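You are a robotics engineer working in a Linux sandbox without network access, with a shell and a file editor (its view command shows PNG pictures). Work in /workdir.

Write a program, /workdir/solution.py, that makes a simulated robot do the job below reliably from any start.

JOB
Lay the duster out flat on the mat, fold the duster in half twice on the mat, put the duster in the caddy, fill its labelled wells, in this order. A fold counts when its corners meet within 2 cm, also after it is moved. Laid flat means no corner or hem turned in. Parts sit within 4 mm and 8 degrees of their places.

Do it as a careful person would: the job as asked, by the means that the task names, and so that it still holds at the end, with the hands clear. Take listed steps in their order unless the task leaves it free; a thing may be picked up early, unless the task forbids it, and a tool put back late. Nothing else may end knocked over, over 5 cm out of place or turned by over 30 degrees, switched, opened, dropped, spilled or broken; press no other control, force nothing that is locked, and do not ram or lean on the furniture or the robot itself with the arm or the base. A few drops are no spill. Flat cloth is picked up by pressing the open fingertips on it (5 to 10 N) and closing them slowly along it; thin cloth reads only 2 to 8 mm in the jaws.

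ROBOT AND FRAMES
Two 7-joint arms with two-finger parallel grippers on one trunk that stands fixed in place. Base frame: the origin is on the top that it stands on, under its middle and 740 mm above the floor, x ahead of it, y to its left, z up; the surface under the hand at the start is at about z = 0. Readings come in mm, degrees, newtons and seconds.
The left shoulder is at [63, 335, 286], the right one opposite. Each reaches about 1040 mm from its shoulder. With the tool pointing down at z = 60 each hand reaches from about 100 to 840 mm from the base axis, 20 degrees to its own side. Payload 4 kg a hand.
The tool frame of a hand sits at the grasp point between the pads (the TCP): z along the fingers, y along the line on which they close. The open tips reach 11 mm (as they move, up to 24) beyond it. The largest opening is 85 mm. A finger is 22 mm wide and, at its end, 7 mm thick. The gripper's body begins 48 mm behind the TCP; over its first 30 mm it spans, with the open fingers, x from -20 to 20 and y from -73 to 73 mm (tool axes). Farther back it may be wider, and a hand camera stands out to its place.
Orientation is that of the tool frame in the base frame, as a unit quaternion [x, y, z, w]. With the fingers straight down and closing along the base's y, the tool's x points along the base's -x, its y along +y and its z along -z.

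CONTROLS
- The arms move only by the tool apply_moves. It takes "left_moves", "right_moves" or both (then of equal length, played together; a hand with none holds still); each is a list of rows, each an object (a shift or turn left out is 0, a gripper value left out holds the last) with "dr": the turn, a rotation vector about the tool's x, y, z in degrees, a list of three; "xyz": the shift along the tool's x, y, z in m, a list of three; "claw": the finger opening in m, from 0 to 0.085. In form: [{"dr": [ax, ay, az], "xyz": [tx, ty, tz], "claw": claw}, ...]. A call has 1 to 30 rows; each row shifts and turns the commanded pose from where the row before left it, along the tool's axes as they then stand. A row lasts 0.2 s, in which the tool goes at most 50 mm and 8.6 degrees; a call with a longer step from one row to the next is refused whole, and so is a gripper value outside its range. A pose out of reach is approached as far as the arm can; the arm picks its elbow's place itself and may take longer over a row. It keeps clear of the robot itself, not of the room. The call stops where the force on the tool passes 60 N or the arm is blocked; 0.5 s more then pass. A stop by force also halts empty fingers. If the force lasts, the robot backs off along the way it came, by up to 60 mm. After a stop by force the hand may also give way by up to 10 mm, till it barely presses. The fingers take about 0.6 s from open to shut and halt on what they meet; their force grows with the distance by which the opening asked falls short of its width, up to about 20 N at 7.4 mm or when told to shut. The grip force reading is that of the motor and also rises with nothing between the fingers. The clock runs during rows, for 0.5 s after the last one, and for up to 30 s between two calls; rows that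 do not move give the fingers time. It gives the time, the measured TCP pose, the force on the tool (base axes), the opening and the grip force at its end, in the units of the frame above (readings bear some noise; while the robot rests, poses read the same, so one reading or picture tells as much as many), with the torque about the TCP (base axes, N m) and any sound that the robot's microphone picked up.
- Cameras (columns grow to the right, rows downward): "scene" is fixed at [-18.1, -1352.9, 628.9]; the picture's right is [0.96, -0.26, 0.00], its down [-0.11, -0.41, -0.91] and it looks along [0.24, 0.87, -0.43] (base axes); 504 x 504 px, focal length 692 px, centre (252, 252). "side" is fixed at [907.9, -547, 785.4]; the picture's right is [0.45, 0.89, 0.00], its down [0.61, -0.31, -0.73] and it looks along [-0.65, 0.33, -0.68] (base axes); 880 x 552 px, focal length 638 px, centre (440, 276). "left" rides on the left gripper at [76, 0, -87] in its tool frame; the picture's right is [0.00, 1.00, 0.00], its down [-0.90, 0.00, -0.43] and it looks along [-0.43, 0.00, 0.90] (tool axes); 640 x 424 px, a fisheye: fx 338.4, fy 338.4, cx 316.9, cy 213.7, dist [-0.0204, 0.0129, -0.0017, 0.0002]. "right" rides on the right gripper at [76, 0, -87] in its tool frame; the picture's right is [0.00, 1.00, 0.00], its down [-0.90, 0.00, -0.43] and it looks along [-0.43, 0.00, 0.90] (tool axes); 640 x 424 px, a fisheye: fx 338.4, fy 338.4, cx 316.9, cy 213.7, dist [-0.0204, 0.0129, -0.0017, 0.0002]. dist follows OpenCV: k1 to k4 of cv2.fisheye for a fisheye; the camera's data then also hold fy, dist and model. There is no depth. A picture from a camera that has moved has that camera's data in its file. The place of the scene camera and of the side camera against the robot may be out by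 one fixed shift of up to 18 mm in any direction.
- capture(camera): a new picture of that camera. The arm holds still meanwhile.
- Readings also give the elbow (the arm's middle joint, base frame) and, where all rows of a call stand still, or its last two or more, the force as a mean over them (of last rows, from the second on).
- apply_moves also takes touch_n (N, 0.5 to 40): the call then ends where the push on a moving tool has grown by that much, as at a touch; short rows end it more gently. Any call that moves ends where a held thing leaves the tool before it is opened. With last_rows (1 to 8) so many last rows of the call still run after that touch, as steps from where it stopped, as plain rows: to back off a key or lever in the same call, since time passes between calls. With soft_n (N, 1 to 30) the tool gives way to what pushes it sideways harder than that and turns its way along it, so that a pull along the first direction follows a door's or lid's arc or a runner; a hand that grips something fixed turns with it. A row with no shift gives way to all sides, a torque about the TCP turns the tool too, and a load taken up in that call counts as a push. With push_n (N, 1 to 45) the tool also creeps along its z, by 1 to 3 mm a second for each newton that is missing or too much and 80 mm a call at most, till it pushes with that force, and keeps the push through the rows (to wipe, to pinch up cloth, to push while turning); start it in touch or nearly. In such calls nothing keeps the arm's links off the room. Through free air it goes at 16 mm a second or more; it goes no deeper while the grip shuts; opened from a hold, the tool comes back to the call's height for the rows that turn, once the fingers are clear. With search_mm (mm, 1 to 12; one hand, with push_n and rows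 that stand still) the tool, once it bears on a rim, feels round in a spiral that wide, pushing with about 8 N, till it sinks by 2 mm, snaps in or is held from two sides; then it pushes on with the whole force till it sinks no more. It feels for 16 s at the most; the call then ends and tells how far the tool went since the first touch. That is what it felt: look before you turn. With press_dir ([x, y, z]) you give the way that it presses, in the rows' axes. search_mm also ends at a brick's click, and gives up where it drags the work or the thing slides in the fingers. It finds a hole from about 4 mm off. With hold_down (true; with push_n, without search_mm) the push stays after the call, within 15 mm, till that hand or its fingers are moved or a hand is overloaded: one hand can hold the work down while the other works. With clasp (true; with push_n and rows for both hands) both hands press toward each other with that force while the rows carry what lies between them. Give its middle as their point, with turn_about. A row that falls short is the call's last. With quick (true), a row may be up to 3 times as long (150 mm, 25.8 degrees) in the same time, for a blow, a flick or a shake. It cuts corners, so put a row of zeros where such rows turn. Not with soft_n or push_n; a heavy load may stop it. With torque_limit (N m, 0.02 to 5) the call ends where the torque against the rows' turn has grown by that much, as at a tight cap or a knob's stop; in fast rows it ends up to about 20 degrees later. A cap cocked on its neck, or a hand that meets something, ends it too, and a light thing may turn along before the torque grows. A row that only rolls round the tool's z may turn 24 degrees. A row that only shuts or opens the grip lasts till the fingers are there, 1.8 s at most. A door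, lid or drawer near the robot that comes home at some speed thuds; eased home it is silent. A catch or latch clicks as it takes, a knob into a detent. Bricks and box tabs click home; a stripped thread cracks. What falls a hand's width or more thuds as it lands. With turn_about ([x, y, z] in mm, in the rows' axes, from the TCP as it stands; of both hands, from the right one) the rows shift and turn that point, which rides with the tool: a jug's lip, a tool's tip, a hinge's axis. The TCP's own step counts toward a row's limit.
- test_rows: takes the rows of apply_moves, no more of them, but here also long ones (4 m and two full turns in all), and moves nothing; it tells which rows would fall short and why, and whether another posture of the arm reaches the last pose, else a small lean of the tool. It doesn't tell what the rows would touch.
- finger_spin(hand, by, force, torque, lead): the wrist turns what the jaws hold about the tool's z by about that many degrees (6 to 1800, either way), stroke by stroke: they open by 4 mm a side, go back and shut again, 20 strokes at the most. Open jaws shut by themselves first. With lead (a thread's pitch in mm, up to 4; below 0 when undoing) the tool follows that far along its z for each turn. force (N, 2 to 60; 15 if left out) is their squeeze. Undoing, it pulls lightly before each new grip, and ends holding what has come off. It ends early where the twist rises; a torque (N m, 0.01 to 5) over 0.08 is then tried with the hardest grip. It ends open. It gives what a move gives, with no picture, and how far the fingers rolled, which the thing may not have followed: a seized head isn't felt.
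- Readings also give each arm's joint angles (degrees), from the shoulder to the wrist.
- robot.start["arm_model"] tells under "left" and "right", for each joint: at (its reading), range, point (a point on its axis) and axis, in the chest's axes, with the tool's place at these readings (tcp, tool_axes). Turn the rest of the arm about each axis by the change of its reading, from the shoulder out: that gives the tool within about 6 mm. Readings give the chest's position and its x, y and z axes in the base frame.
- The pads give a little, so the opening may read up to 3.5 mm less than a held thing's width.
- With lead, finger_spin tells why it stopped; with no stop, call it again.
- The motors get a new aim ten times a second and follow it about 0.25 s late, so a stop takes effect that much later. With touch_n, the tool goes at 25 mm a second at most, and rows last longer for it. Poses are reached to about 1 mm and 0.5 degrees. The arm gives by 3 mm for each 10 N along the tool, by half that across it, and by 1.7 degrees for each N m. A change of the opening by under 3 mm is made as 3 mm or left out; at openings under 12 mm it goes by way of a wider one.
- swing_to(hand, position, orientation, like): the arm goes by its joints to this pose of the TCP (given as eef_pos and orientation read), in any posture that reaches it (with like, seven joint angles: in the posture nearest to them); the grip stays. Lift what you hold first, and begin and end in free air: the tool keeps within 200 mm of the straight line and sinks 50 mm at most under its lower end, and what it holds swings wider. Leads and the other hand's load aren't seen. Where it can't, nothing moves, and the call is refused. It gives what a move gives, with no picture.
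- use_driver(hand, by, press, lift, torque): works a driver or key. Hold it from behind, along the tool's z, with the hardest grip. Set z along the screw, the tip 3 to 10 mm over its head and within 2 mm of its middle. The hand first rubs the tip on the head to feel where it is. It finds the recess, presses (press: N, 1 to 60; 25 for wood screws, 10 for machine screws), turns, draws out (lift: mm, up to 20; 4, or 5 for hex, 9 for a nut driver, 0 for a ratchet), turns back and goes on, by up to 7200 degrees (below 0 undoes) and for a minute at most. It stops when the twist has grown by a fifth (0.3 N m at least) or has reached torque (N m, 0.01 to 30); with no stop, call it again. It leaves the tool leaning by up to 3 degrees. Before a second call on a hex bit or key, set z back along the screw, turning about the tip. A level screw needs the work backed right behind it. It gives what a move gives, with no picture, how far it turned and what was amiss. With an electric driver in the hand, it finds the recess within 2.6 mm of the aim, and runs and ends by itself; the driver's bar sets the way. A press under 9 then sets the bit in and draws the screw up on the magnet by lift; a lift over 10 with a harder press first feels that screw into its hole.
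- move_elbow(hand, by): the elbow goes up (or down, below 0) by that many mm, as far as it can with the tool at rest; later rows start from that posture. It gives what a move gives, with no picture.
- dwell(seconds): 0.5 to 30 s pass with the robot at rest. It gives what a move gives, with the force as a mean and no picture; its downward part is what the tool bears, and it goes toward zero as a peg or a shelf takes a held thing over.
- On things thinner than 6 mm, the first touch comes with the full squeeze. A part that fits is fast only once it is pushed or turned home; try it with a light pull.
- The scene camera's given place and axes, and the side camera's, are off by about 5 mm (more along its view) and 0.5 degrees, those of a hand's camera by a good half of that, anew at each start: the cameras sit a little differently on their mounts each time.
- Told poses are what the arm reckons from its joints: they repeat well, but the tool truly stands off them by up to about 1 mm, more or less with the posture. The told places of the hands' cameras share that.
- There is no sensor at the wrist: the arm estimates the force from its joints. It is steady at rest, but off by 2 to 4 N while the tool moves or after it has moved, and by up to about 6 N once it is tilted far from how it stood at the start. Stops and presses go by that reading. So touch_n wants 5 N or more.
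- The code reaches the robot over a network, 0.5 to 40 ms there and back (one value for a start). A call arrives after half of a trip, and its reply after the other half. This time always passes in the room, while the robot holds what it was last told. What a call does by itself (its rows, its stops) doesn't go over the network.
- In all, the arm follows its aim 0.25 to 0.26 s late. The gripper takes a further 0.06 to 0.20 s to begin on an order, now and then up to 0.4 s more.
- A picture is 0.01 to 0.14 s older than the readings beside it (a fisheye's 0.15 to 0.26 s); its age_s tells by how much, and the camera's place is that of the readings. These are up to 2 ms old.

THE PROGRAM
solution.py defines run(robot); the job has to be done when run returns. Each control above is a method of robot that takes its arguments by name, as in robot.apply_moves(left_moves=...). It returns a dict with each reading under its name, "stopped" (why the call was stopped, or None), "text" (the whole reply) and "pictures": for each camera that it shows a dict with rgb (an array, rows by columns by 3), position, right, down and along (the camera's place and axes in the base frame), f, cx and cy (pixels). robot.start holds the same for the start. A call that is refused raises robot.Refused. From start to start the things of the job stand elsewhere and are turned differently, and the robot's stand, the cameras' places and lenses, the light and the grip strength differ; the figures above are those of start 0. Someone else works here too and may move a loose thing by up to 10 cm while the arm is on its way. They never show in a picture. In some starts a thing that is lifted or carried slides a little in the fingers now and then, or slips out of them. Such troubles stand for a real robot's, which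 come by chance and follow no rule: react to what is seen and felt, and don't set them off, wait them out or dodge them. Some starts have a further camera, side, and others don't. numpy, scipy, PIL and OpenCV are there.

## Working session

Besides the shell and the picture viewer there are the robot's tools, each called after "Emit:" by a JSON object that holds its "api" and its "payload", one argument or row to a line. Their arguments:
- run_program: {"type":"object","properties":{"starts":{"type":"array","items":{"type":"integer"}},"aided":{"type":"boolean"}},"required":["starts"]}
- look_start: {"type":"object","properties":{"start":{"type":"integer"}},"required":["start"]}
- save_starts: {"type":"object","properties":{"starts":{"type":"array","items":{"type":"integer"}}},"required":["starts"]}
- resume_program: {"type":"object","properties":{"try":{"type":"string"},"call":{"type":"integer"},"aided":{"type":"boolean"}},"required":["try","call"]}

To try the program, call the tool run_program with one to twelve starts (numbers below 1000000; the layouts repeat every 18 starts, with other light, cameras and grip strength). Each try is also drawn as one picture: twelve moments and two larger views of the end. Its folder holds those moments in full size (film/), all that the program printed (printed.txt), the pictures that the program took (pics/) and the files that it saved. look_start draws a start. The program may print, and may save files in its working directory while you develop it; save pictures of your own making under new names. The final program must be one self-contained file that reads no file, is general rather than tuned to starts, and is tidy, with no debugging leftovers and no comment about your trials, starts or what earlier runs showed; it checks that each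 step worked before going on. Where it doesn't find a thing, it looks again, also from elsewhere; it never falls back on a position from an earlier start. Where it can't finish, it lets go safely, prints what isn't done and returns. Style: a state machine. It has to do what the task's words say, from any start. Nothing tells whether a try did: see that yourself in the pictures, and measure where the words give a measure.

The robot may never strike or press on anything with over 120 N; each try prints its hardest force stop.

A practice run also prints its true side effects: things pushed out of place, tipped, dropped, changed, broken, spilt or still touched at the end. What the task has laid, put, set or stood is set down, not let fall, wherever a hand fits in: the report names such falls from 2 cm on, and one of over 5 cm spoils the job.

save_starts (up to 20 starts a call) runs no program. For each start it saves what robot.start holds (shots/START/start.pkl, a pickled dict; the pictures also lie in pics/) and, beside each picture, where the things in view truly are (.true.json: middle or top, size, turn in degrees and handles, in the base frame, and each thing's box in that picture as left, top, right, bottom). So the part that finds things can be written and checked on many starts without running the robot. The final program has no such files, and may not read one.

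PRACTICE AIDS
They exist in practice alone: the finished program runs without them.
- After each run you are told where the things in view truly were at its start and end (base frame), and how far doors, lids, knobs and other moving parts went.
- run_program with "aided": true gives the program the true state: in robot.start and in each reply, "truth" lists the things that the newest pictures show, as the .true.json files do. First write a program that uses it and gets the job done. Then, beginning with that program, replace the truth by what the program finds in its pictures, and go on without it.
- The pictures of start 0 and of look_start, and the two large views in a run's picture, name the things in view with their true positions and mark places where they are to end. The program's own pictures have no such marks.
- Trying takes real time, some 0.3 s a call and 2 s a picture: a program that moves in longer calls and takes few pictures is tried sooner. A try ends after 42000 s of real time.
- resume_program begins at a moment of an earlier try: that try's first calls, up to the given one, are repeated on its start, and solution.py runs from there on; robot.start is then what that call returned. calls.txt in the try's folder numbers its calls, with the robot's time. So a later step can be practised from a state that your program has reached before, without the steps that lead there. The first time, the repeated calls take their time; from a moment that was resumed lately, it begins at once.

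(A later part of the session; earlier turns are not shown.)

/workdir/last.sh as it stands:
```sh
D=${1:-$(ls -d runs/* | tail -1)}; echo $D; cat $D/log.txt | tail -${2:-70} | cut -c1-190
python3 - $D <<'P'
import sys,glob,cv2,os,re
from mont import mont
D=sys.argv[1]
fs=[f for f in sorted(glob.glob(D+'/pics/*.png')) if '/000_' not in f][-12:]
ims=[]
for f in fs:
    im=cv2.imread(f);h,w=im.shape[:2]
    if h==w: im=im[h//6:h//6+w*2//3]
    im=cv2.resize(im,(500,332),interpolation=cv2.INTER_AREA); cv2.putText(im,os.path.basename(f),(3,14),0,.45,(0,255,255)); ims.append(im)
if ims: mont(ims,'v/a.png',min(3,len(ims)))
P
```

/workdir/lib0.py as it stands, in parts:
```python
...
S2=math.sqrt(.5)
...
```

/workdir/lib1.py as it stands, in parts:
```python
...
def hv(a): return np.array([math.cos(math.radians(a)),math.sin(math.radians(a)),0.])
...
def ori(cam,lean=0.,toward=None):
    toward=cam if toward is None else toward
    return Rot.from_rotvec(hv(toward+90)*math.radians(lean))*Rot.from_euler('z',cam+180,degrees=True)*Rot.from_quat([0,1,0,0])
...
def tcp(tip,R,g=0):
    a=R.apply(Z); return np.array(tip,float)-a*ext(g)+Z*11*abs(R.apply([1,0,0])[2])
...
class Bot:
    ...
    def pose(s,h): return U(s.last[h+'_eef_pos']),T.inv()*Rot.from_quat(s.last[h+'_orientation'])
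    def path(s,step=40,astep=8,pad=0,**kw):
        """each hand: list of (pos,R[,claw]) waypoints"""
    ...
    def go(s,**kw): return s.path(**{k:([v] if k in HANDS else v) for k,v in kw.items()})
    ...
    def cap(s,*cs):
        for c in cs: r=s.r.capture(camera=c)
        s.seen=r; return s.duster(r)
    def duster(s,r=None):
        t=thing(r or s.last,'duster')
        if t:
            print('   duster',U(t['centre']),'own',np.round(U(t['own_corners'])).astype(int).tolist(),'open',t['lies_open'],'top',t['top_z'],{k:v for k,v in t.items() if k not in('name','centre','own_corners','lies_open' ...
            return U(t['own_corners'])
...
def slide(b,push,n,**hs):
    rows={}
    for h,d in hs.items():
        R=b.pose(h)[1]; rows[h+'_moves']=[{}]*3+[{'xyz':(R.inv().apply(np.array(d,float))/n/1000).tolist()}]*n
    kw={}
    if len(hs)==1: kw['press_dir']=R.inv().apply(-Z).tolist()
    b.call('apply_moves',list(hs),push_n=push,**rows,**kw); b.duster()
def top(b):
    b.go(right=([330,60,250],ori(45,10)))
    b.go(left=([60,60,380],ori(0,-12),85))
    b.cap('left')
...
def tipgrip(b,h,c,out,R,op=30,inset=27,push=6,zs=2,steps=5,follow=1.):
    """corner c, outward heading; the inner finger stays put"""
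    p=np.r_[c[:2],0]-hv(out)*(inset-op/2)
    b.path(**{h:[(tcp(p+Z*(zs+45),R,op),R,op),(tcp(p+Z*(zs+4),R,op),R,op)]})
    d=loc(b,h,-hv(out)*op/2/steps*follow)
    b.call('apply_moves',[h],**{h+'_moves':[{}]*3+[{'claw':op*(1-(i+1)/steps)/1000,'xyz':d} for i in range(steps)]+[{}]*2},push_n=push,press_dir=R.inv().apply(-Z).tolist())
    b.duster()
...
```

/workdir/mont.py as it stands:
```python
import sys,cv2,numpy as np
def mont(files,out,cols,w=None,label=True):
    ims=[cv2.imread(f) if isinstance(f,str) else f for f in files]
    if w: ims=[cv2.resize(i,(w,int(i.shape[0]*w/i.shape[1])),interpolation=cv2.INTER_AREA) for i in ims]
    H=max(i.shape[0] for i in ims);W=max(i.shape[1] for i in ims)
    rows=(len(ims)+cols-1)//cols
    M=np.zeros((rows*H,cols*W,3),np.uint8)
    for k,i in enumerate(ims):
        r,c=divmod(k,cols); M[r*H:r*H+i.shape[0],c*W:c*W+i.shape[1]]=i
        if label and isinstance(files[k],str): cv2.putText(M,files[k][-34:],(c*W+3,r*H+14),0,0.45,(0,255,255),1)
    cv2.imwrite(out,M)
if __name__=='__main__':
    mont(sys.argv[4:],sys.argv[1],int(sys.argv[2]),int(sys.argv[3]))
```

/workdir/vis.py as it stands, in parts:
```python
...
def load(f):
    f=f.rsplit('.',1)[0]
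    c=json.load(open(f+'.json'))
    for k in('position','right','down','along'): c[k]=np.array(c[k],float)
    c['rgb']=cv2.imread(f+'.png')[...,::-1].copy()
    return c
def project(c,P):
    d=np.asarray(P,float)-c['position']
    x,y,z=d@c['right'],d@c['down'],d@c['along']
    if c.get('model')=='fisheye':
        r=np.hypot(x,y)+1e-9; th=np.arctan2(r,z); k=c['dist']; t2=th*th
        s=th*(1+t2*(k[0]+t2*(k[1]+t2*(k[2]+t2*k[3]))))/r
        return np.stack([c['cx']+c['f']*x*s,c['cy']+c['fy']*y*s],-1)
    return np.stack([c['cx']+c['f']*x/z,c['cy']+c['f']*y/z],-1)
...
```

```bash
cd /workdir && sh last.sh
```

```text
runs/013_start4
   duster [499.2 -99.   17. ] own [[386, -192, 12], [585, -226, 5], [617, -68, 5], [403, 10, 5]] open 0.34 top 55.0 {}
swing right [-42.5  11.8  -0.1 115.2  -2.6  62.8 -42.2] 0.0
t=89.2 rt=3 r [ 409.1 -169.1  204. ] F=[0.6, -1.3, -0.3] gap=57.7 g=0.0 J=[-40  12   2 115  -3  63 -42] elb=[ 212 -194  698] 
t=90.3 rt=1 r [ 412.9 -169.1   89.3] F=[0.0, -1.0, 2.3] gap=24.4 g=0.1 J=[-41  26   2 124  -6  40 -38] elb=[ 307 -188  665] 
t=91.2 rt=2 r [ 412.7 -170.6   32.8] F=[0.2, -0.9, 0.7] gap=24.4 g=0.2 J=[-42  34   1 126  -6  29 -38] elb=[ 361 -190  634] 
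t=94.3 rt=13 r [ 414.2 -170.4   30.8] F=[0.9, 0.6, 5.6] gap=1.7 g=25.1 J=[-42  34   1 126  -6  29 -38] elb=[ 364 -188  633] 
   duster [ 499.2 -100.4   17. ] own [[389, -184, 5], [585, -226, 5], [617, -68, 5], [403, 10, 5]] open 0.34 top 54.0 {}
   duster [ 499.2 -100.4   17. ] own [[389, -184, 5], [585, -226, 5], [617, -68, 5], [403, 10, 5]] open 0.34 top 54.0 {}
swing left [ 66.8  46.8   0.2  58.6   4.8  53.1 -12.9] 0.0
t=97.4 rt=13 l [337.6  21.4 203.4] F=[1.1, 0.6, 1.4] gap=85.1 g=0.0 J=[ 67  47   0  58   5  53 -13] elb=[-54 162 574] 
t=98.7 rt=6 l [410.3  -6.9  91.3] F=[0.9, 1.1, 3.4] gap=25.5 g=0.1 J=[ 67  66   0  40   5  53 -13] elb=[ 16 134 460] 
t=99.6 rt=4 l [409.4  -6.6  34.6] F=[0.5, 0.7, 2.1] gap=25.5 g=0.1 J=[ 67  69   0  42   5  47 -13] elb=[ 25 130 436] 
t=107.3 rt=37 l [410.3  -6.5  31.8] F=[1.4, 0.7, 7.2] gap=2.5 g=13.1 J=[ 67  69   0  43   5  46 -13] elb=[ 26 131 435] 
   duster [498.5 -99.7  17. ] own [[389, -184, 5], [585, -226, 5], [617, -68, 5], [402, -5, 4]] open 0.34 top 54.0 {}
t=108.5 rt=6 l [416.7  -8.   97.5] F=[0.8, 2.0, 3.0] gap=2.5 g=12.8 J=[ 66  67   0  36   4  56 -12] elb=[ 21 135 452] 
t=108.5 rt=6 r [ 407.9 -169.5  101.7] F=[0.2, -0.3, 0.4] gap=1.7 g=24.7 J=[-40  23   3 124  -5  42 -39] elb=[ 292 -187  672] 
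t=115.0 rt=30 l [-37.5 268.8 420.6] F=[0.6, 0.0, -1.4] gap=2.5 g=13.0 J=[ 59   6  16  81  -1 104 -68] elb=[-298  266  704] 
t=115.0 rt=30 r [256.1 269.1 420.3] F=[-0.6, -0.2, -1.3] gap=1.7 g=25.4 J=[ 12  28 -35  53  16 103  25] elb=[237 -36 659] 
t=115.7 rt=3 l [-37.5 268.9 420.5] F=[0.5, -0.1, -1.4] gap=2.5 g=12.6 J=[ 59   6  16  81  -1 104 -68] elb=[-298  266  704] 
t=115.7 rt=3 r [256.3 268.9 420.5] F=[-0.5, -0.1, -1.1] gap=1.7 g=24.6 J=[ 12  28 -35  53  16 103  25] elb=[238 -37 659] 
   duster [108.2 286.4 250. ] own [[271, 248, 403], [299, 303, 109], [-45, 278, 72], [-47, 251, 400]] open 0.2 top 411.0 {}
t=119.7 rt=15 l [-62.2  44.5 169.9] F=[-0.2, 1.2, -1.7] gap=2.5 g=12.6 J=[ 79  28   5 100 -13  70 -92] elb=[-173  164  656] 
t=119.7 rt=15 r [233.6  46.5 169.9] F=[-0.2, -1.1, 0.5] gap=1.7 g=24.9 J=[ -9  23 -31 114   5  65  21] elb=[ 260 -104  674] 
   duster [ 86.3 132.9  46. ] own [[229, 17, 160], [288, 250, 1], [-64, 301, 1], [-76, 28, 152]] open 0.73 top 162.0 {}
t=122.4 rt=13 l [ -59.1 -104.5   36.7] F=[0.3, 1.4, 0.0] gap=2.5 g=12.9 J=[ 89  45   0  98 -21  44 -98] elb=[-124   70  585] 
t=122.4 rt=13 r [238.8 -90.3  36.8] F=[0.0, -0.3, 0.8] gap=1.7 g=24.7 J=[-11  43 -13 128  11  45   4] elb=[363 -40 596] 
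t=124.1 rt=5 l [ -59.3 -104.4   36.5] F=[0.1, 1.3, -0.4] gap=35.3 g=0.1 J=[ 89  45   0  98 -21  44 -98] elb=[-124   70  585] 
t=124.1 rt=5 r [238.9 -90.4  36.7] F=[-0.5, -0.2, 0.7] gap=34.7 g=0.1 J=[-11  43 -13 128  11  46   4] elb=[364 -40 596] 
t=125.4 rt=2 l [-49.5 -94.3 157.2] F=[0.1, 1.5, -1.7] gap=60.5 g=0.0 J=[  89   33    3   92  -18   61 -102] elb=[-172  117  638] 
t=125.4 rt=2 r [248.8 -80.8 156.9] F=[-1.8, -0.4, -1.4] gap=59.6 g=0.1 J=[-14  25 -16 122   5  69   8] elb=[ 278 -110  668] 
t=127.1 rt=1 r [330.2  60.  250.3] F=[0.3, 0.2, 1.3] gap=59.6 g=0.1 J=[ -7  15 -15 102   2  74  -9] elb=[ 211 -136  693] 
t=129.7 rt=1 l [ 60.3  60.6 380.7] F=[-0.2, 0.2, 1.4] gap=85.1 g=0.0 J=[ 74  12  -3  81   7  77 -33] elb=[-265  234  698] 
   duster [79.2 43.8  4. ] own [[247, -142, 15], [269, 206, 1], [-87, 224, 3], [-90, -128, 5]] open 0.98 top 15.0 {}
```

View /workdir/v/a.png

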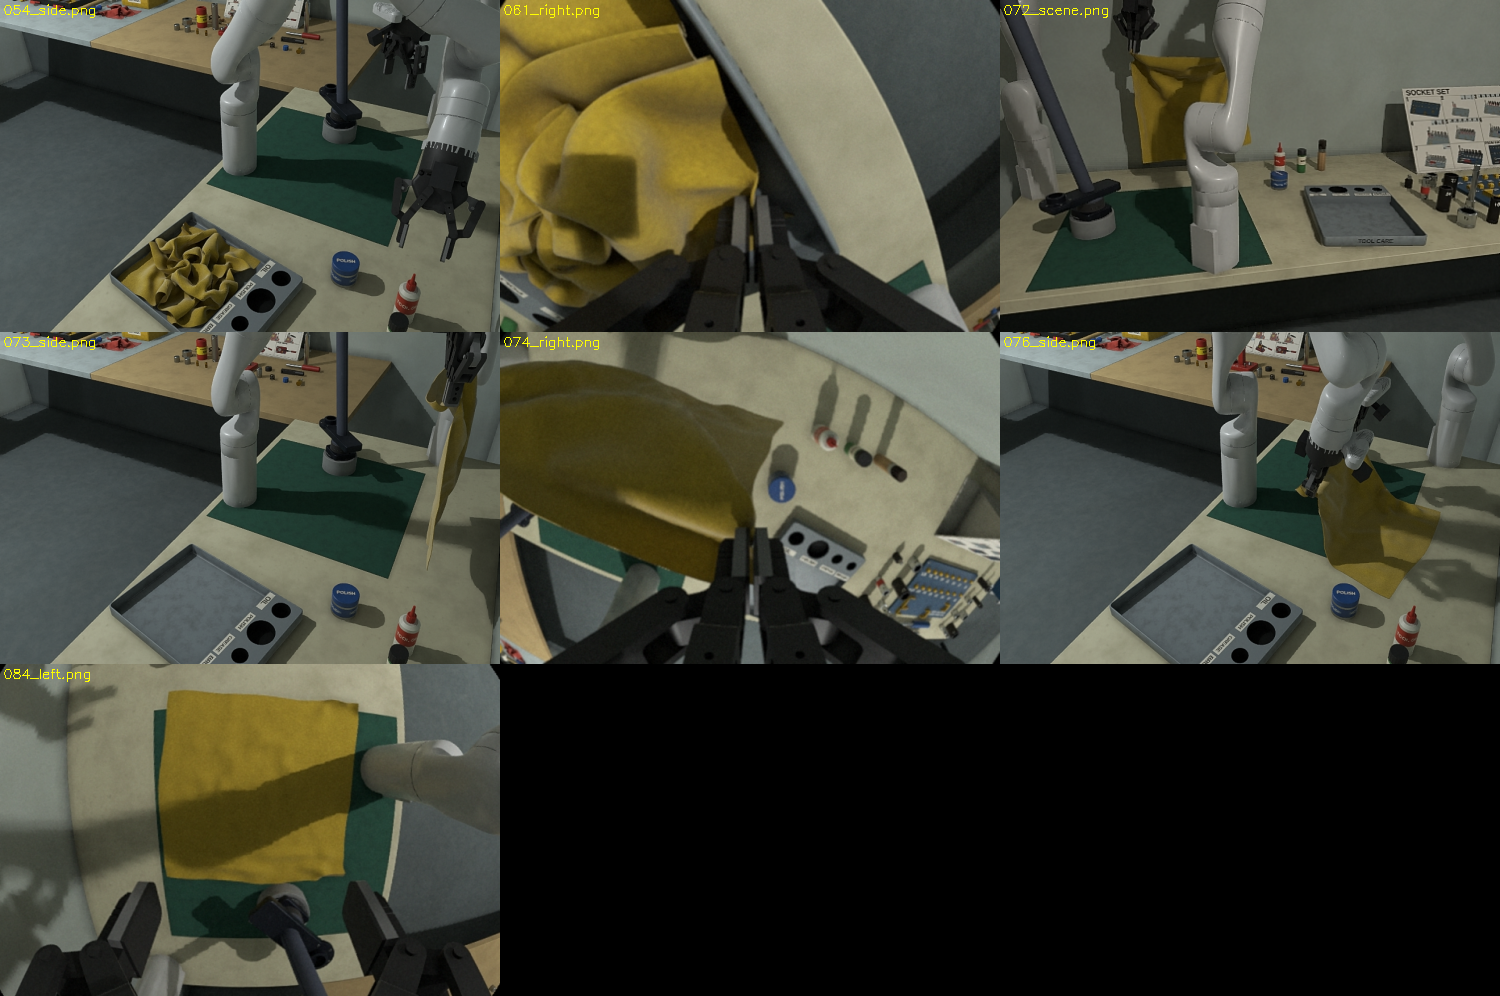

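```bash
cd /workdir && tail -3 runs/013_start4/calls.txt; cat > e12.py <<'E'
def named(c):
    m=c.mean(0);return [c[np.argmax((c-m)@hv(a))]*[1,1,0] for a in(-135,-45,45,135)]
def run(robot):
    b=Bot(robot)
    A,Bc,C,D=named(b.duster(robot.start))
    b.go(left=([-50,-90,170],ori(-45),30),right=([270,-80,150],ori(45,35),30))
    tipgrip(b,'right',Bc,-45,ori(45,35))
    b.cap('right')
    A,Bc,C,D=named(b.duster())
    tipgrip(b,'left',A,-135,ori(-45))
    b.cap('left')
    l0=A+hv(45)*27;r0=Bc+hv(135)*27
    l1=D+hv(-45)*27+[3,-3,0];r1=C+hv(-135)*27+[-3,-3,0]
    L=[];Rr=[]
    for s,z,lean in[(.08,40,32),(.3,110,22),(.5,145,12),(.72,110,5),(.92,45,0),(1,14,0)]:
        RL=ori(-45+90*s);RR=ori(45-90*s,lean,45)
        l=l0+(l1-l0)*s;r=r0+(r1-r0)*s
        d=(r-l);n=np.linalg.norm(d);ex=max(0,n-308)*min(1,s*4);l=l+d/n*ex*.7;r=r-d/n*ex*.3
        L.append((tcp(l+Z*z,RL),RL));Rr.append((tcp(r+Z*z,RR),RR))
    b.path(left=L[:3],right=Rr[:3],step=20)
    b.cap('side')
    b.path(left=L[3:],right=Rr[3:],step=20)
    b.cap('side','left','right')
    b.go(left=(None,None,35),right=(None,None,35),pad=1);b.duster()
    b.go(left=(b.pose('left')[0]+[0,0,120],None,60),right=(b.pose('right')[0]+[0,0,120],None,60))
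    b.cap('left','right')
    top(b)
E
cat lib1.py e12.py > solution.py
```

```text
60 127.1 s apply_moves
61 129.7 s apply_moves
62 129.7 s capture
```

Emit:
{"api": "resume_program", "payload": {
  "try": "013_start4",
  "call": 62,
  "aided": true
}}

```text
start 4: the program ran to its end; ended at 153 s after 20 calls; force stops 0; side effects: none; picture: runs/014_start4/film.png
truly, at the start (base frame, mm): duster middle [393.0, -526.0, 17.0], its own corners [[247.0, -512.0, 12.0], [364.0, -676.0, 5.0], [498.0, -587.0, 5.0], [402.0, -381.0, 5.0]], 34% lying open; mat top [110.0, -103.0, 2.0], turned 45.0 degrees; caddy top [391.0, -525.0, 4.0], turned 34.0 degrees; caddy middle [423.0, -503.0, 13.0], turned -56.0 degrees; tool oil dropper middle [174.0, -436.0, 54.0], turned -32.0 degrees; polish tin middle [396.0, -254.0, 23.0], turned 71.0 degrees; grease stick middle [266.0, -404.0, 40.0], turned 110.0 degrees; round brush middle [287.0, -322.0, 53.0], turned -50.0 degrees; deep twenty-four socket middle [585.0, -682.0, 33.0], turned -57.0 degrees; spark plug socket middle [641.0, -623.0, 32.0], turned -66.0 degrees; short thirty-two socket middle [524.0, -744.0, 19.0], turned 151.0 degrees; tall socket extension middle [639.0, -740.0, 63.0], turned -75.0 degrees; deep eighteen socket middle [576.0, -797.0, 33.0], turned 165.0 degrees; drive adaptor middle [705.0, -565.0, 20.0], turned -58.0 degrees; deep twenty-seven socket middle [699.0, -679.0, 33.0], turned -60.0 degrees; short twenty-four socket middle [756.0, -619.0, 19.0], turned 175.0 degrees
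truly, at the end (base frame, mm): duster middle [266.0, -69.0, 5.0], its own corners [[447.0, -144.0, 5.0], [447.0, -150.0, 1.0], [215.0, 119.0, 3.0], [221.0, 89.0, 15.0]], 52% lying open; mat top [110.0, -103.0, 2.0], turned 45.0 degrees; caddy top [391.0, -525.0, 4.0], turned 34.0 degrees; caddy middle [423.0, -503.0, 13.0], turned -56.0 degrees; tool oil dropper middle [601.0, -171.0, 54.0], turned 146.0 degrees; polish tin middle [488.0, -234.0, 23.0], turned 67.0 degrees; grease stick middle [652.0, -227.0, 40.0], turned -96.0 degrees; round brush middle [708.0, -276.0, 53.0], turned 85.0 degrees
```

```bash
cd /workdir && sh last.sh
```

```text
runs/014_start4
   duster [79.2 43.8  4. ] own [[247, -142, 15], [269, 206, 1], [-87, 224, 3], [-90, -128, 5]] open 0.98 top 15.0 {}
t=132.0 rt=2 l [-48.5 -90.5 169.3] F=[1.3, 1.4, 0.0] gap=30.5 g=0.0 J=[ 86  30 -14  94   9  57 -14] elb=[-181  137  651] 
t=132.0 rt=2 r [269.1 -80.3 149.7] F=[0.6, -1.2, 1.4] gap=29.7 g=0.0 J=[-13  27 -13 120   6  69  -4] elb=[ 289 -101  662] 
t=133.5 rt=2 r [ 248.5 -123.2   31.4] F=[-1.0, -0.6, 0.6] gap=29.7 g=0.1 J=[-13  43  -8 131  12  42  -7] elb=[369 -48 595] 
t=136.0 rt=12 r [ 238.6 -113.    28.7] F=[-0.5, -3.2, 5.7] gap=2.0 g=24.9 J=[-11  43  -9 131  11  42  -8] elb=[366 -37 592] 
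   duster [79.9 43.1  4. ] own [[229, -123, 15], [269, 206, 1], [-86, 223, 3], [-91, -129, 4]] open 0.98 top 15.0 {}
   duster [79.9 43.1  4. ] own [[229, -123, 15], [269, 206, 1], [-86, 223, 3], [-91, -129, 4]] open 0.98 top 15.0 {}
   duster [79.9 43.1  4. ] own [[229, -123, 15], [269, 206, 1], [-86, 223, 3], [-91, -129, 4]] open 0.98 top 15.0 {}
t=137.5 rt=10 l [ -82.9 -120.3   28.7] F=[-1.2, 1.2, 0.1] gap=30.5 g=0.1 J=[ 94  44 -11 101  13  36 -23] elb=[-148   56  591] 
t=140.0 rt=20 l [ -71.7 -110.5   27.4] F=[-1.1, -0.4, 5.6] gap=2.5 g=24.4 J=[ 92  44 -11 102  13  36 -21] elb=[-140   62  591] 
   duster [79.9 43.1  4. ] own [[229, -123, 15], [269, 206, 1], [-86, 223, 3], [-71, -111, 8]] open 0.97 top 23.0 {}
   duster [79.9 43.1  4. ] own [[229, -123, 15], [269, 206, 1], [-86, 223, 3], [-71, -111, 8]] open 0.97 top 23.0 {}
t=142.9 rt=27 l [-68.   46.  168.1] F=[0.5, 1.0, 0.6] gap=2.5 g=24.7 J=[ 82  17  -3 115   1  48 -41] elb=[-240  202  689] 
t=142.9 rt=27 r [231.3  43.9 169. ] F=[-1.2, -1.2, -0.7] gap=2.0 g=24.9 J=[ 12  14  -6 121  -3  56 -61] elb=[ 185 -115  694] 
   duster [78.5 89.8 42. ] own [[225, 41, 150], [269, 204, 1], [-85, 231, 3], [-66, 45, 149]] open 0.56 top 164.0 {}
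t=145.6 rt=25 l [-61.2 201.6  38. ] F=[0.3, 0.8, 0.1] gap=2.5 g=25.0 J=[ 63  30   5 136 -10  15 -49] elb=[-141  213  651] 
t=145.6 rt=25 r [245.3 185.   38. ] F=[0.7, 0.0, 2.0] gap=2.0 g=24.8 J=[  31   36    6  115   -7   28 -110] elb=[190  46 624] 
   duster [ 83.4 134.4   6. ] own [[243, 188, 18], [269, 207, 2], [-85, 231, 3], [-59, 202, 18]] open 0.52 top 33.0 {}
t=147.2 rt=9 l [-61.3 200.6  37.7] F=[-0.2, 1.4, 0.1] gap=35.3 g=0.1 J=[ 63  30   5 136 -10  15 -49] elb=[-141  211  651] 
t=147.2 rt=9 r [246.3 183.6  38. ] F=[1.3, -0.5, 1.7] gap=34.7 g=0.1 J=[  31   36    6  116   -7   28 -110] elb=[191  45 624] 
   duster [ 86.3 132.9   5. ] own [[226, 185, 26], [272, 204, 2], [-83, 231, 3], [-57, 214, 16]] open 0.52 top 27.0 {}
t=148.4 rt=4 l [-62.3 201.6 158.1] F=[-0.1, 1.1, 0.6] gap=60.5 g=0.2 J=[ 69  10  11 127  -3  43 -55] elb=[-269  245  700] 
t=148.4 rt=4 r [245.2 184.6 159.1] F=[0.4, -0.6, -0.1] gap=59.6 g=0.0 J=[  33   22    7  109   -4   49 -113] elb=[165 -40 674] 
   duster [ 86.3 134.4   5. ] own [[267, 209, 5], [272, 205, 1], [-83, 231, 3], [-57, 214, 15]] open 0.52 top 20.0 {}
t=151.4 rt=2 r [329.6  59.8 249.2] F=[-1.2, -0.1, 0.1] gap=59.6 g=0.2 J=[  0  14  -6 102   0  74  -7] elb=[ 200 -127  694] 
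t=153.5 rt=2 l [ 59.9  60.3 381.4] F=[0.1, 0.6, 1.4] gap=85.1 g=0.1 J=[ 76  11   0  81   6  77 -33] elb=[-269  233  699] 
   duster [ 86.3 134.4   5. ] own [[267, 209, 5], [272, 205, 1], [-83, 231, 3], [-57, 214, 15]] open 0.52 top 20.0 {}
```

View /workdir/v/a.png

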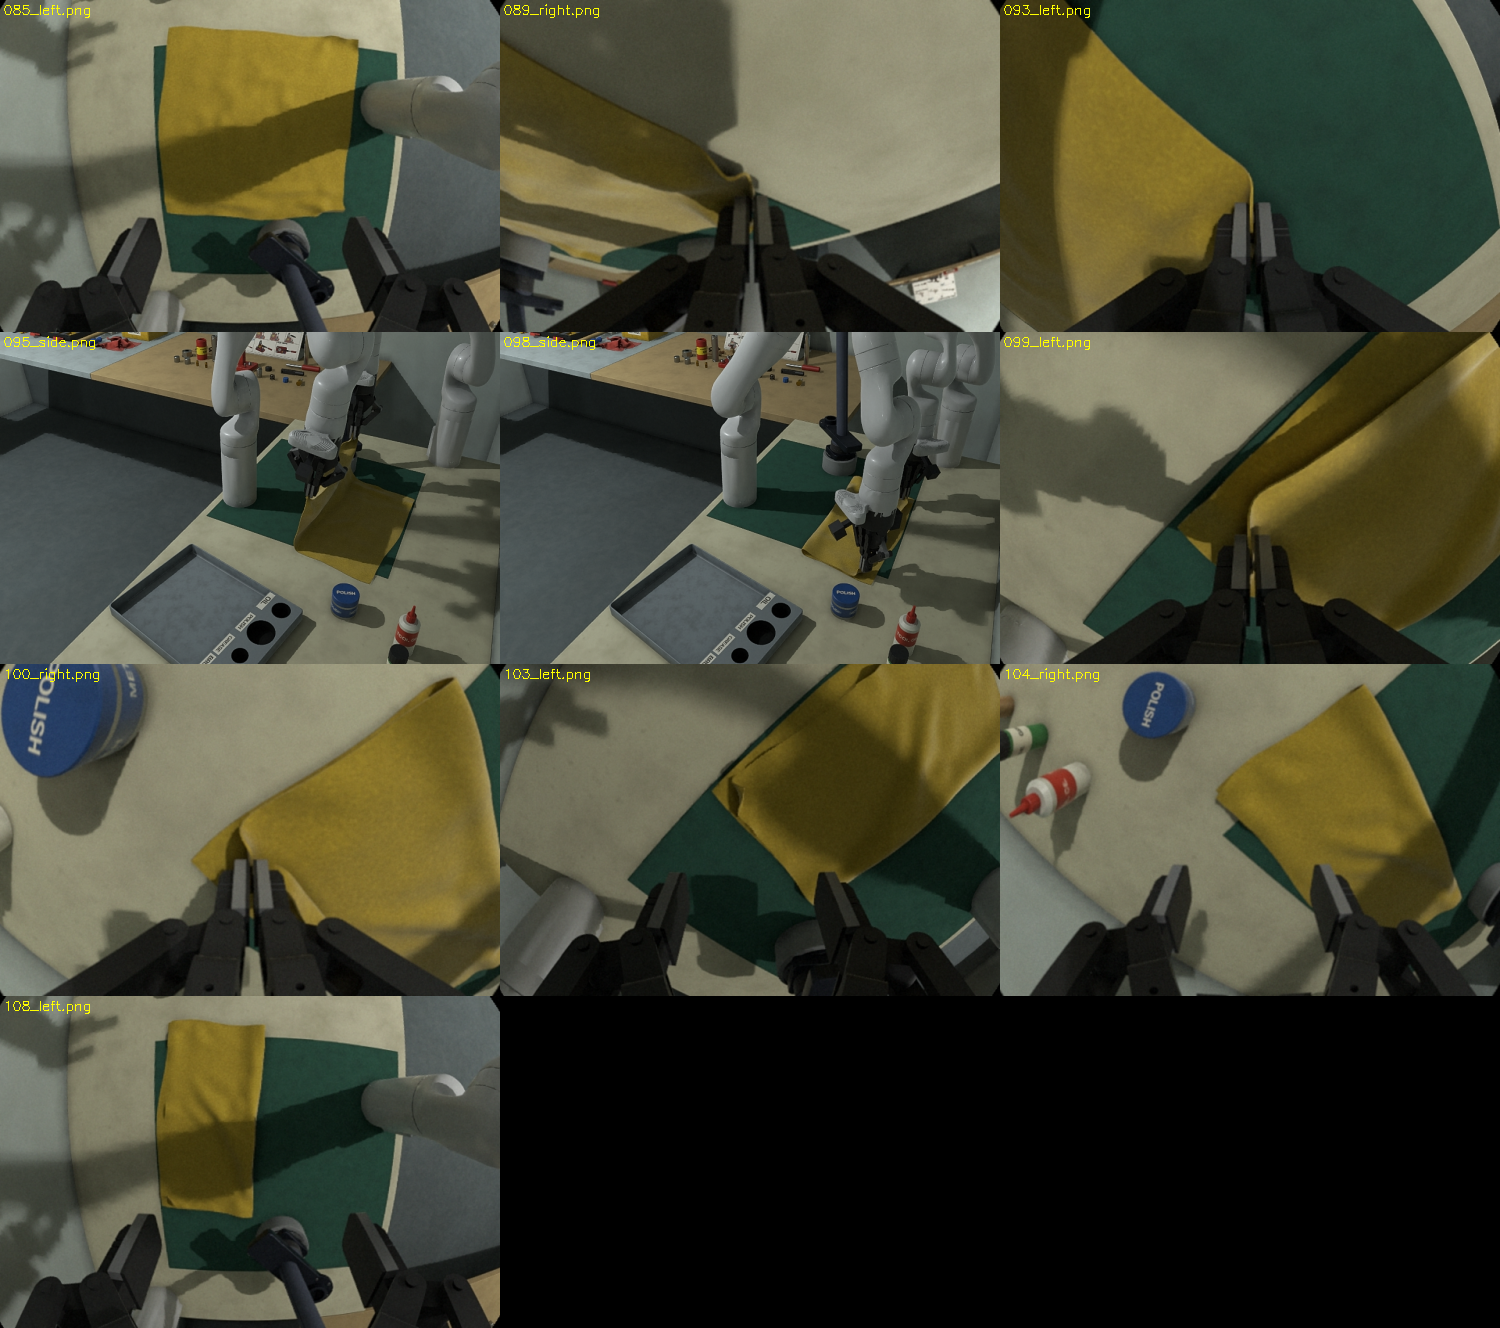

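```bash
cd /workdir && cat > crop.py <<'E'
import cv2,sys
from mont import mont
from vis import *
from lib0 import uv
def crop(f,x,y,w=160,o=500):
    im=cv2.imread(f); im=cv2.getRectSubPix(im,(w,w),(float(x),float(y))); im=cv2.resize(im,(o,o),interpolation=cv2.INTER_CUBIC)
    return (255*(im/255.)**.65).astype('uint8')
def at(f,u,v,z=5,w=160,o=500):
    c=load(f);x,y=project(c,np.array([110+(u+v)*S2,-103+(v-u)*S2,z]));return crop(f,x,y,w,o)
E
python3 - <<'E'
from crop import *
r='runs/014_start4/pics/'
mont([at(r+'103_left.png',-65,212,w=130),at(r+'108_left.png',-65,212,w=70),at(r+'085_left.png',247,-135,w=70)],'v/a.png',3)
E
```

```text
(no output)
```

View /workdir/v/a.png

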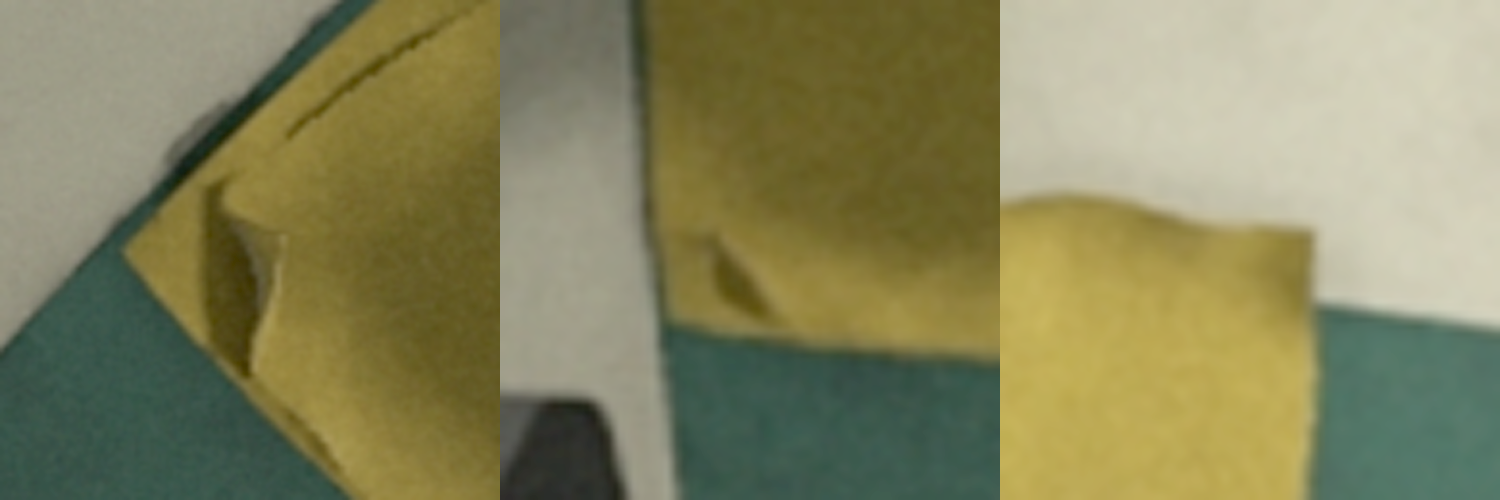

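```bash
cd /workdir && tail -2 runs/014_start4/calls.txt; cat > e13.py <<'E'
def run(robot):
    b=Bot(robot)
    c=b.duster(robot.start)
    p=c[3]*[1,1,0];o=hv(135);R=ori(45)
    b.path(left=[(tcp(p-o*25+Z*60,R),R,0),(tcp(p-o*25+Z*9,R),R,0)]);b.duster()
    b.go(left=(tcp(p+o*8+Z*8,R),R,0),step=8);b.duster()
    slide(b,6,1,left=o*0)
    b.go(left=(b.pose('left')[0]+Z*90,None,60))
    b.cap('left')
E
cat lib1.py e13.py > solution.py
```

```text
81 153.5 s apply_moves
82 153.5 s capture
```

Emit:
{"api": "resume_program", "payload": {
  "try": "014_start4",
  "call": 82,
  "aided": true
}}

```text
start 4: the program ran to its end; ended at 160 s after 5 calls; force stops 0; side effects: none; picture: runs/015_start4/film.png
truly, at the start (base frame, mm): duster middle [393.0, -526.0, 17.0], its own corners [[247.0, -512.0, 12.0], [364.0, -676.0, 5.0], [498.0, -587.0, 5.0], [402.0, -381.0, 5.0]], 34% lying open; mat top [110.0, -103.0, 2.0], turned 45.0 degrees; caddy top [391.0, -525.0, 4.0], turned 34.0 degrees; caddy middle [423.0, -503.0, 13.0], turned -56.0 degrees; tool oil dropper middle [174.0, -436.0, 54.0], turned -32.0 degrees; polish tin middle [396.0, -254.0, 23.0], turned 71.0 degrees; grease stick middle [266.0, -404.0, 40.0], turned 110.0 degrees; round brush middle [287.0, -322.0, 53.0], turned -50.0 degrees; deep twenty-four socket middle [585.0, -682.0, 33.0], turned -57.0 degrees; spark plug socket middle [641.0, -623.0, 32.0], turned -66.0 degrees; short thirty-two socket middle [524.0, -744.0, 19.0], turned 151.0 degrees; tall socket extension middle [639.0, -740.0, 63.0], turned -75.0 degrees; deep eighteen socket middle [576.0, -797.0, 33.0], turned 165.0 degrees; drive adaptor middle [705.0, -565.0, 20.0], turned -58.0 degrees; deep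 twenty-seven socket middle [699.0, -679.0, 33.0], turned -60.0 degrees; short twenty-four socket middle [756.0, -619.0, 19.0], turned 175.0 degrees
truly, at the end (base frame, mm): duster middle [266.0, -69.0, 5.0], its own corners [[447.0, -144.0, 5.0], [447.0, -150.0, 1.0], [215.0, 119.0, 3.0], [221.0, 102.0, 19.0]], 52% lying open; mat top [110.0, -103.0, 2.0], turned 45.0 degrees; caddy top [391.0, -525.0, 4.0], turned 34.0 degrees; caddy middle [423.0, -503.0, 13.0], turned -56.0 degrees; tool oil dropper middle [601.0, -171.0, 54.0], turned 146.0 degrees; polish tin middle [488.0, -234.0, 23.0], turned 67.0 degrees; grease stick middle [652.0, -227.0, 40.0], turned -96.0 degrees; round brush middle [708.0, -276.0, 53.0], turned 85.0 degrees
```

```bash
cd /workdir && sh last.sh
```

```text
runs/015_start4
   duster [ 86.3 134.4   5. ] own [[267, 209, 5], [272, 205, 1], [-83, 231, 3], [-57, 214, 15]] open 0.52 top 20.0 {}
t=156.2 rt=3 l [-39.2 197.8  31.7] F=[1.0, 1.0, 0.9] gap=0.0 g=20.0 J=[ 62  32   5 132  -9  16 -49] elb=[-128  209  643] 
   duster [ 86.3 134.4   5. ] own [[267, 209, 5], [272, 205, 1], [-83, 231, 3], [-57, 214, 16]] open 0.52 top 20.0 {}
t=157.7 rt=6 l [-63.7 219.4  33.4] F=[1.1, 0.3, 0.4] gap=0.0 g=20.0 J=[ 57  30   3 137  -9  14 -46] elb=[-133  230  649] 
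   duster [ 86.3 134.4   5. ] own [[267, 209, 5], [272, 205, 1], [-83, 231, 3], [-72, 225, 14]] open 0.52 top 20.0 {}
t=159.0 rt=6 l [-63.  219.1  28.4] F=[-0.6, 0.2, 5.5] gap=0.0 g=20.6 J=[ 57  31   3 137  -9  13 -46] elb=[-127  230  645] 
   duster [ 86.3 134.4   5. ] own [[267, 209, 5], [272, 205, 1], [-82, 231, 3], [-75, 226, 8]] open 0.52 top 20.0 {}
t=160.1 rt=4 l [-63.8 219.3 117.4] F=[0.4, 0.5, -0.1] gap=59.9 g=0.0 J=[ 62  15   8 132  -5  33 -49] elb=[-233  244  691] 
   duster [ 86.3 134.4   5. ] own [[267, 209, 5], [272, 205, 1], [-83, 231, 3], [-66, 223, 19]] open 0.52 top 19.0 {}
```

```bash
cd /workdir && cat > e14.py <<'E'
def named(c):
    m=c.mean(0);return [c[np.argmax((c-m)@hv(a))]*[1,1,0] for a in(-135,-45,45,135)]
INS=27;LAT=15;OP=30
def run(robot):
    b=Bot(robot)
    A,Bc,C,D=named(b.duster(robot.start))
    b.go(left=([-50,-90,170],ori(0),OP),right=([270,-80,150],ori(0,35),OP))
    tipgrip(b,'right',Bc+[-LAT,0,0],-90,ori(0,35),OP,INS)
    tipgrip(b,'left',A+[LAT,0,0],-90,ori(0),OP,INS)
    b.cap('left','right')
    l0=A+[LAT,INS,0];r0=Bc+[-LAT,INS,0]
    l1=D+[LAT,-INS+5,0];r1=C+[-LAT,-INS+5,0]
    L=[];Rr=[]
    for s,z,lean in[(.08,40,32),(.3,110,22),(.5,145,12),(.72,110,5),(.92,45,0),(1,14,0)]:
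        RL=ori(0);RR=ori(0,lean)
        l=l0+(l1-l0)*s;r=r0+(r1-r0)*s
        d=(r-l);n=np.linalg.norm(d);ex=max(0,n-322)*min(1,s*4);l=l+d/n*ex*.5;r=r-d/n*ex*.5
        L.append((tcp(l+Z*z,RL),RL));Rr.append((tcp(r+Z*z,RR),RR))
    b.path(left=L,right=Rr,step=20)
    b.cap('left','right')
    b.go(left=(None,None,35),right=(None,None,35),pad=1);b.duster()
    b.go(left=(b.pose('left')[0]+[0,0,80],None,60),right=(b.pose('right')[0]+[0,0,80],None,60))
    b.cap('left','right')
E
cat lib1.py e14.py > solution.py
```

```text
(no output)
```

Emit:
{"api": "resume_program", "payload": {
  "try": "013_start4",
  "call": 62,
  "aided": true
}}

```text
start 4: the program ran to its end; ended at 149 s after 14 calls; force stops 0; side effects: none; picture: runs/016_start4/film.png
truly, at the start (base frame, mm): duster middle [393.0, -526.0, 17.0], its own corners [[247.0, -512.0, 12.0], [364.0, -676.0, 5.0], [498.0, -587.0, 5.0], [402.0, -381.0, 5.0]], 34% lying open; mat top [110.0, -103.0, 2.0], turned 45.0 degrees; caddy top [391.0, -525.0, 4.0], turned 34.0 degrees; caddy middle [423.0, -503.0, 13.0], turned -56.0 degrees; tool oil dropper middle [174.0, -436.0, 54.0], turned -32.0 degrees; polish tin middle [396.0, -254.0, 23.0], turned 71.0 degrees; grease stick middle [266.0, -404.0, 40.0], turned 110.0 degrees; round brush middle [287.0, -322.0, 53.0], turned -50.0 degrees; deep twenty-four socket middle [585.0, -682.0, 33.0], turned -57.0 degrees; spark plug socket middle [641.0, -623.0, 32.0], turned -66.0 degrees; short thirty-two socket middle [524.0, -744.0, 19.0], turned 151.0 degrees; tall socket extension middle [639.0, -740.0, 63.0], turned -75.0 degrees; deep eighteen socket middle [576.0, -797.0, 33.0], turned 165.0 degrees; drive adaptor middle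 [705.0, -565.0, 20.0], turned -58.0 degrees; deep twenty-seven socket middle [699.0, -679.0, 33.0], turned -60.0 degrees; short twenty-four socket middle [756.0, -619.0, 19.0], turned 175.0 degrees
truly, at the end (base frame, mm): duster middle [268.0, -64.0, 5.0], its own corners [[458.0, -132.0, 1.0], [448.0, -141.0, 2.0], [205.0, 117.0, 3.0], [213.0, 111.0, 22.0]], 50% lying open; mat top [110.0, -103.0, 2.0], turned 45.0 degrees; caddy top [391.0, -525.0, 4.0], turned 34.0 degrees; caddy middle [423.0, -503.0, 13.0], turned -56.0 degrees; tool oil dropper middle [601.0, -171.0, 54.0], turned 146.0 degrees; polish tin middle [488.0, -234.0, 23.0], turned 67.0 degrees; grease stick middle [652.0, -227.0, 40.0], turned -96.0 degrees; round brush middle [708.0, -276.0, 53.0], turned 85.0 degrees
```

```bash
cd /workdir && sh last.sh
```

```text
runs/016_start4
   duster [79.2 43.8  4. ] own [[247, -142, 15], [269, 206, 1], [-87, 224, 3], [-90, -128, 5]] open 0.98 top 15.0 {}
t=132.6 rt=2 l [-48.6 -91.1 169.9] F=[0.7, 1.9, 0.0] gap=30.5 g=0.0 J=[ 91  29  -8  95   5  56 -55] elb=[-195  129  654] 
t=132.6 rt=2 r [270.  -79.8 150.1] F=[0.3, -1.2, 1.2] gap=29.7 g=0.1 J=[-28  24  -4 123 -11  66 -13] elb=[ 293 -151  669] 
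t=134.1 rt=1 r [ 245.3 -130.5   31. ] F=[-0.8, -0.3, 1.9] gap=29.7 g=0.1 J=[-34  42  -1 134 -10  39  -3] elb=[ 403 -144  598] 
t=136.6 rt=7 r [ 245.8 -115.8   27.4] F=[-1.9, -1.6, 6.6] gap=1.7 g=24.7 J=[-32  43  -2 133 -11  39  -5] elb=[ 405 -134  594] 
   duster [79.9 44.5  4. ] own [[246, -116, 15], [268, 207, 1], [-87, 224, 3], [-88, -132, 4]] open 0.97 top 17.0 {}
t=138.1 rt=5 l [ -75.6 -115.3   29.2] F=[-0.4, 1.3, 0.8] gap=30.5 g=0.1 J=[ 96  43  -6 101   7  36 -61] elb=[-158   50  593] 
t=140.6 rt=10 l [ -75.5 -101.3   27.7] F=[-0.1, -1.7, 5.9] gap=3.1 g=3.6 J=[ 95  42  -6 104   7  34 -60] elb=[-156   57  597] 
   duster [79.9 44.5  4. ] own [[246, -116, 15], [267, 209, 1], [-88, 222, 3], [-95, -102, 3]] open 0.96 top 17.0 {}
   duster [79.9 44.5  4. ] own [[246, -116, 15], [267, 209, 1], [-88, 222, 3], [-95, -102, 3]] open 0.96 top 17.0 {}
t=145.8 rt=22 l [-68.3 203.2  38.1] F=[1.3, -0.8, 1.0] gap=2.8 g=2.9 J=[ 56  30  -4 137   8  14 -22] elb=[-138  236  652] 
t=145.8 rt=22 r [251.6 186.   36.9] F=[-1.6, 1.4, 2.2] gap=2.0 g=24.4 J=[ 24  37  -3 115   3  28 -75] elb=[219  38 622] 
   duster [ 84.1 137.9   6. ] own [[260, 186, 27], [267, 211, 2], [-88, 223, 3], [-88, 202, 13]] open 0.49 top 27.0 {}
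t=147.6 rt=7 l [-70.4 202.7  36.6] F=[-1.8, 1.2, 0.1] gap=35.3 g=0.1 J=[ 57  30  -3 137   8  14 -23] elb=[-137  234  652] 
t=147.6 rt=7 r [252.4 185.6  36.7] F=[0.4, -0.6, 1.4] gap=34.7 g=0.0 J=[ 24  37  -3 115   3  28 -74] elb=[219  38 622] 
   duster [ 84.9 138.6   5. ] own [[266, 202, 32], [266, 212, 2], [-88, 223, 3], [-74, 206, 27]] open 0.49 top 32.0 {}
t=149.0 rt=4 l [-70.4 202.7 116.9] F=[-0.8, 1.0, 0.5] gap=59.9 g=0.0 J=[ 52  16  -8 132   5  33 -19] elb=[-229  262  691] 
t=149.0 rt=4 r [251.9 185.3 117.2] F=[0.5, -0.6, -0.3] gap=59.9 g=0.1 J=[ 24  27  -3 111   2  42 -74] elb=[200 -19 660] 
   duster [ 84.1 139.3   5. ] own [[267, 226, 1], [266, 212, 2], [-88, 223, 3], [-78, 224, 22]] open 0.5 top 22.0 {}
```

View /workdir/v/a.png

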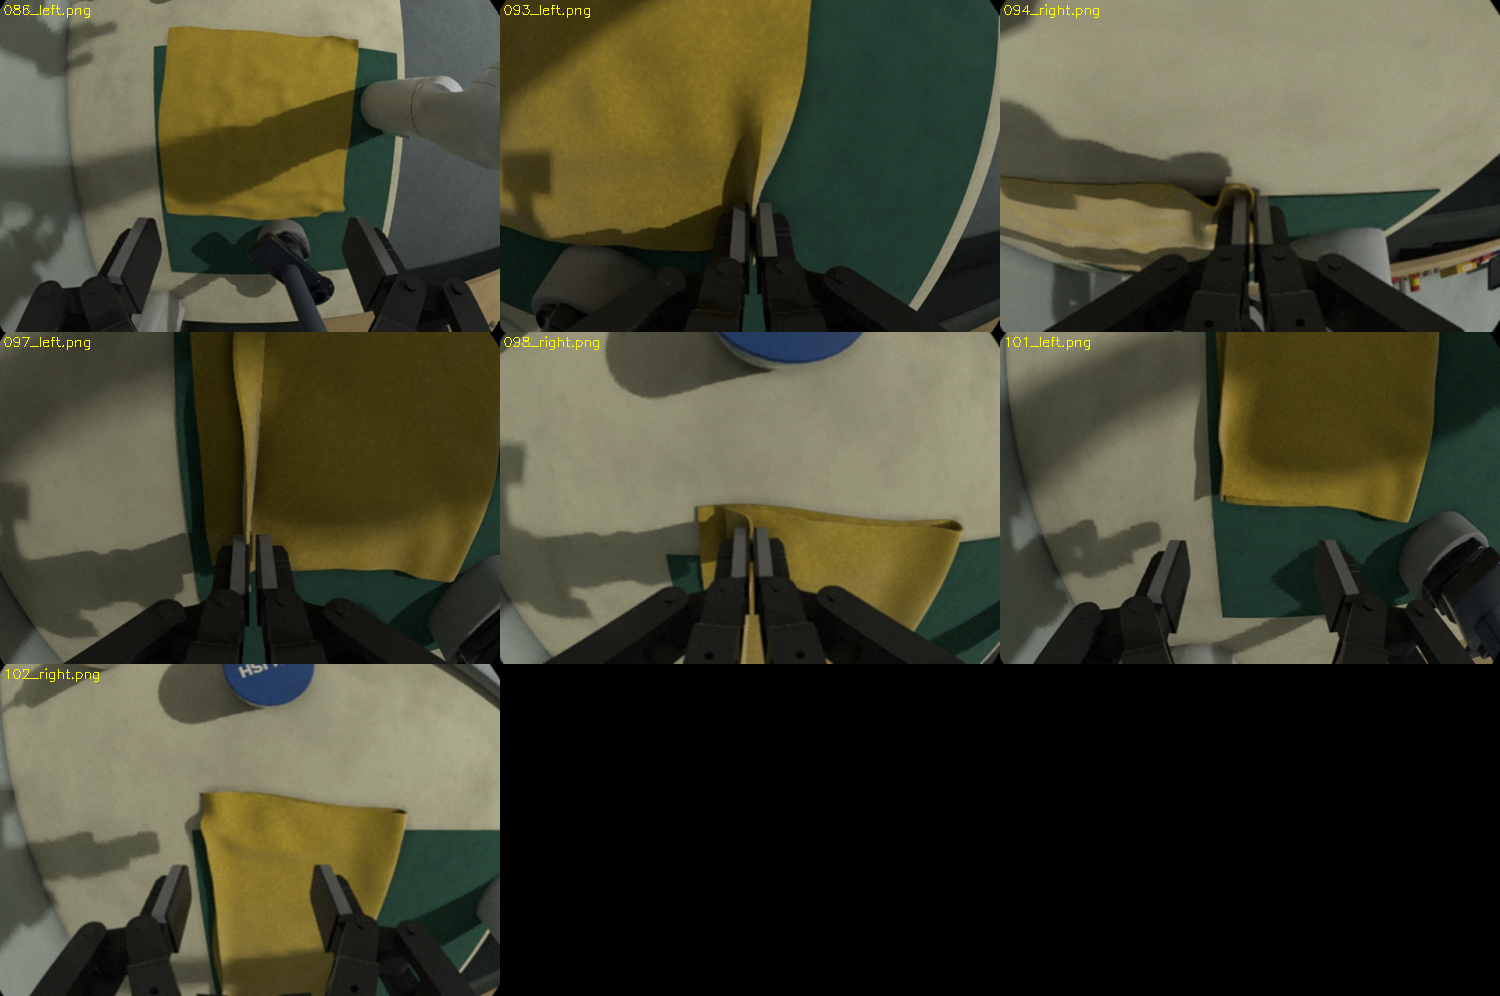

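```bash
cd /workdir && sed -e 's/INS=27;LAT=15;OP=30/INS=27;LAT=45;OP=30/' -e 's/n-322/n-264/' -e 's/ori(0,35)/ori(0,38)/g' -e 's/(.08,40,32)/(.08,40,36)/' -e 's/(.3,110,22)/(.3,110,25)/' -e 's/INS+5/INS/g' e14.py > e15.py && echo "    top(b)" >> e15.py && cat lib1.py e15.py > solution.py
```

```text
(no output)
```

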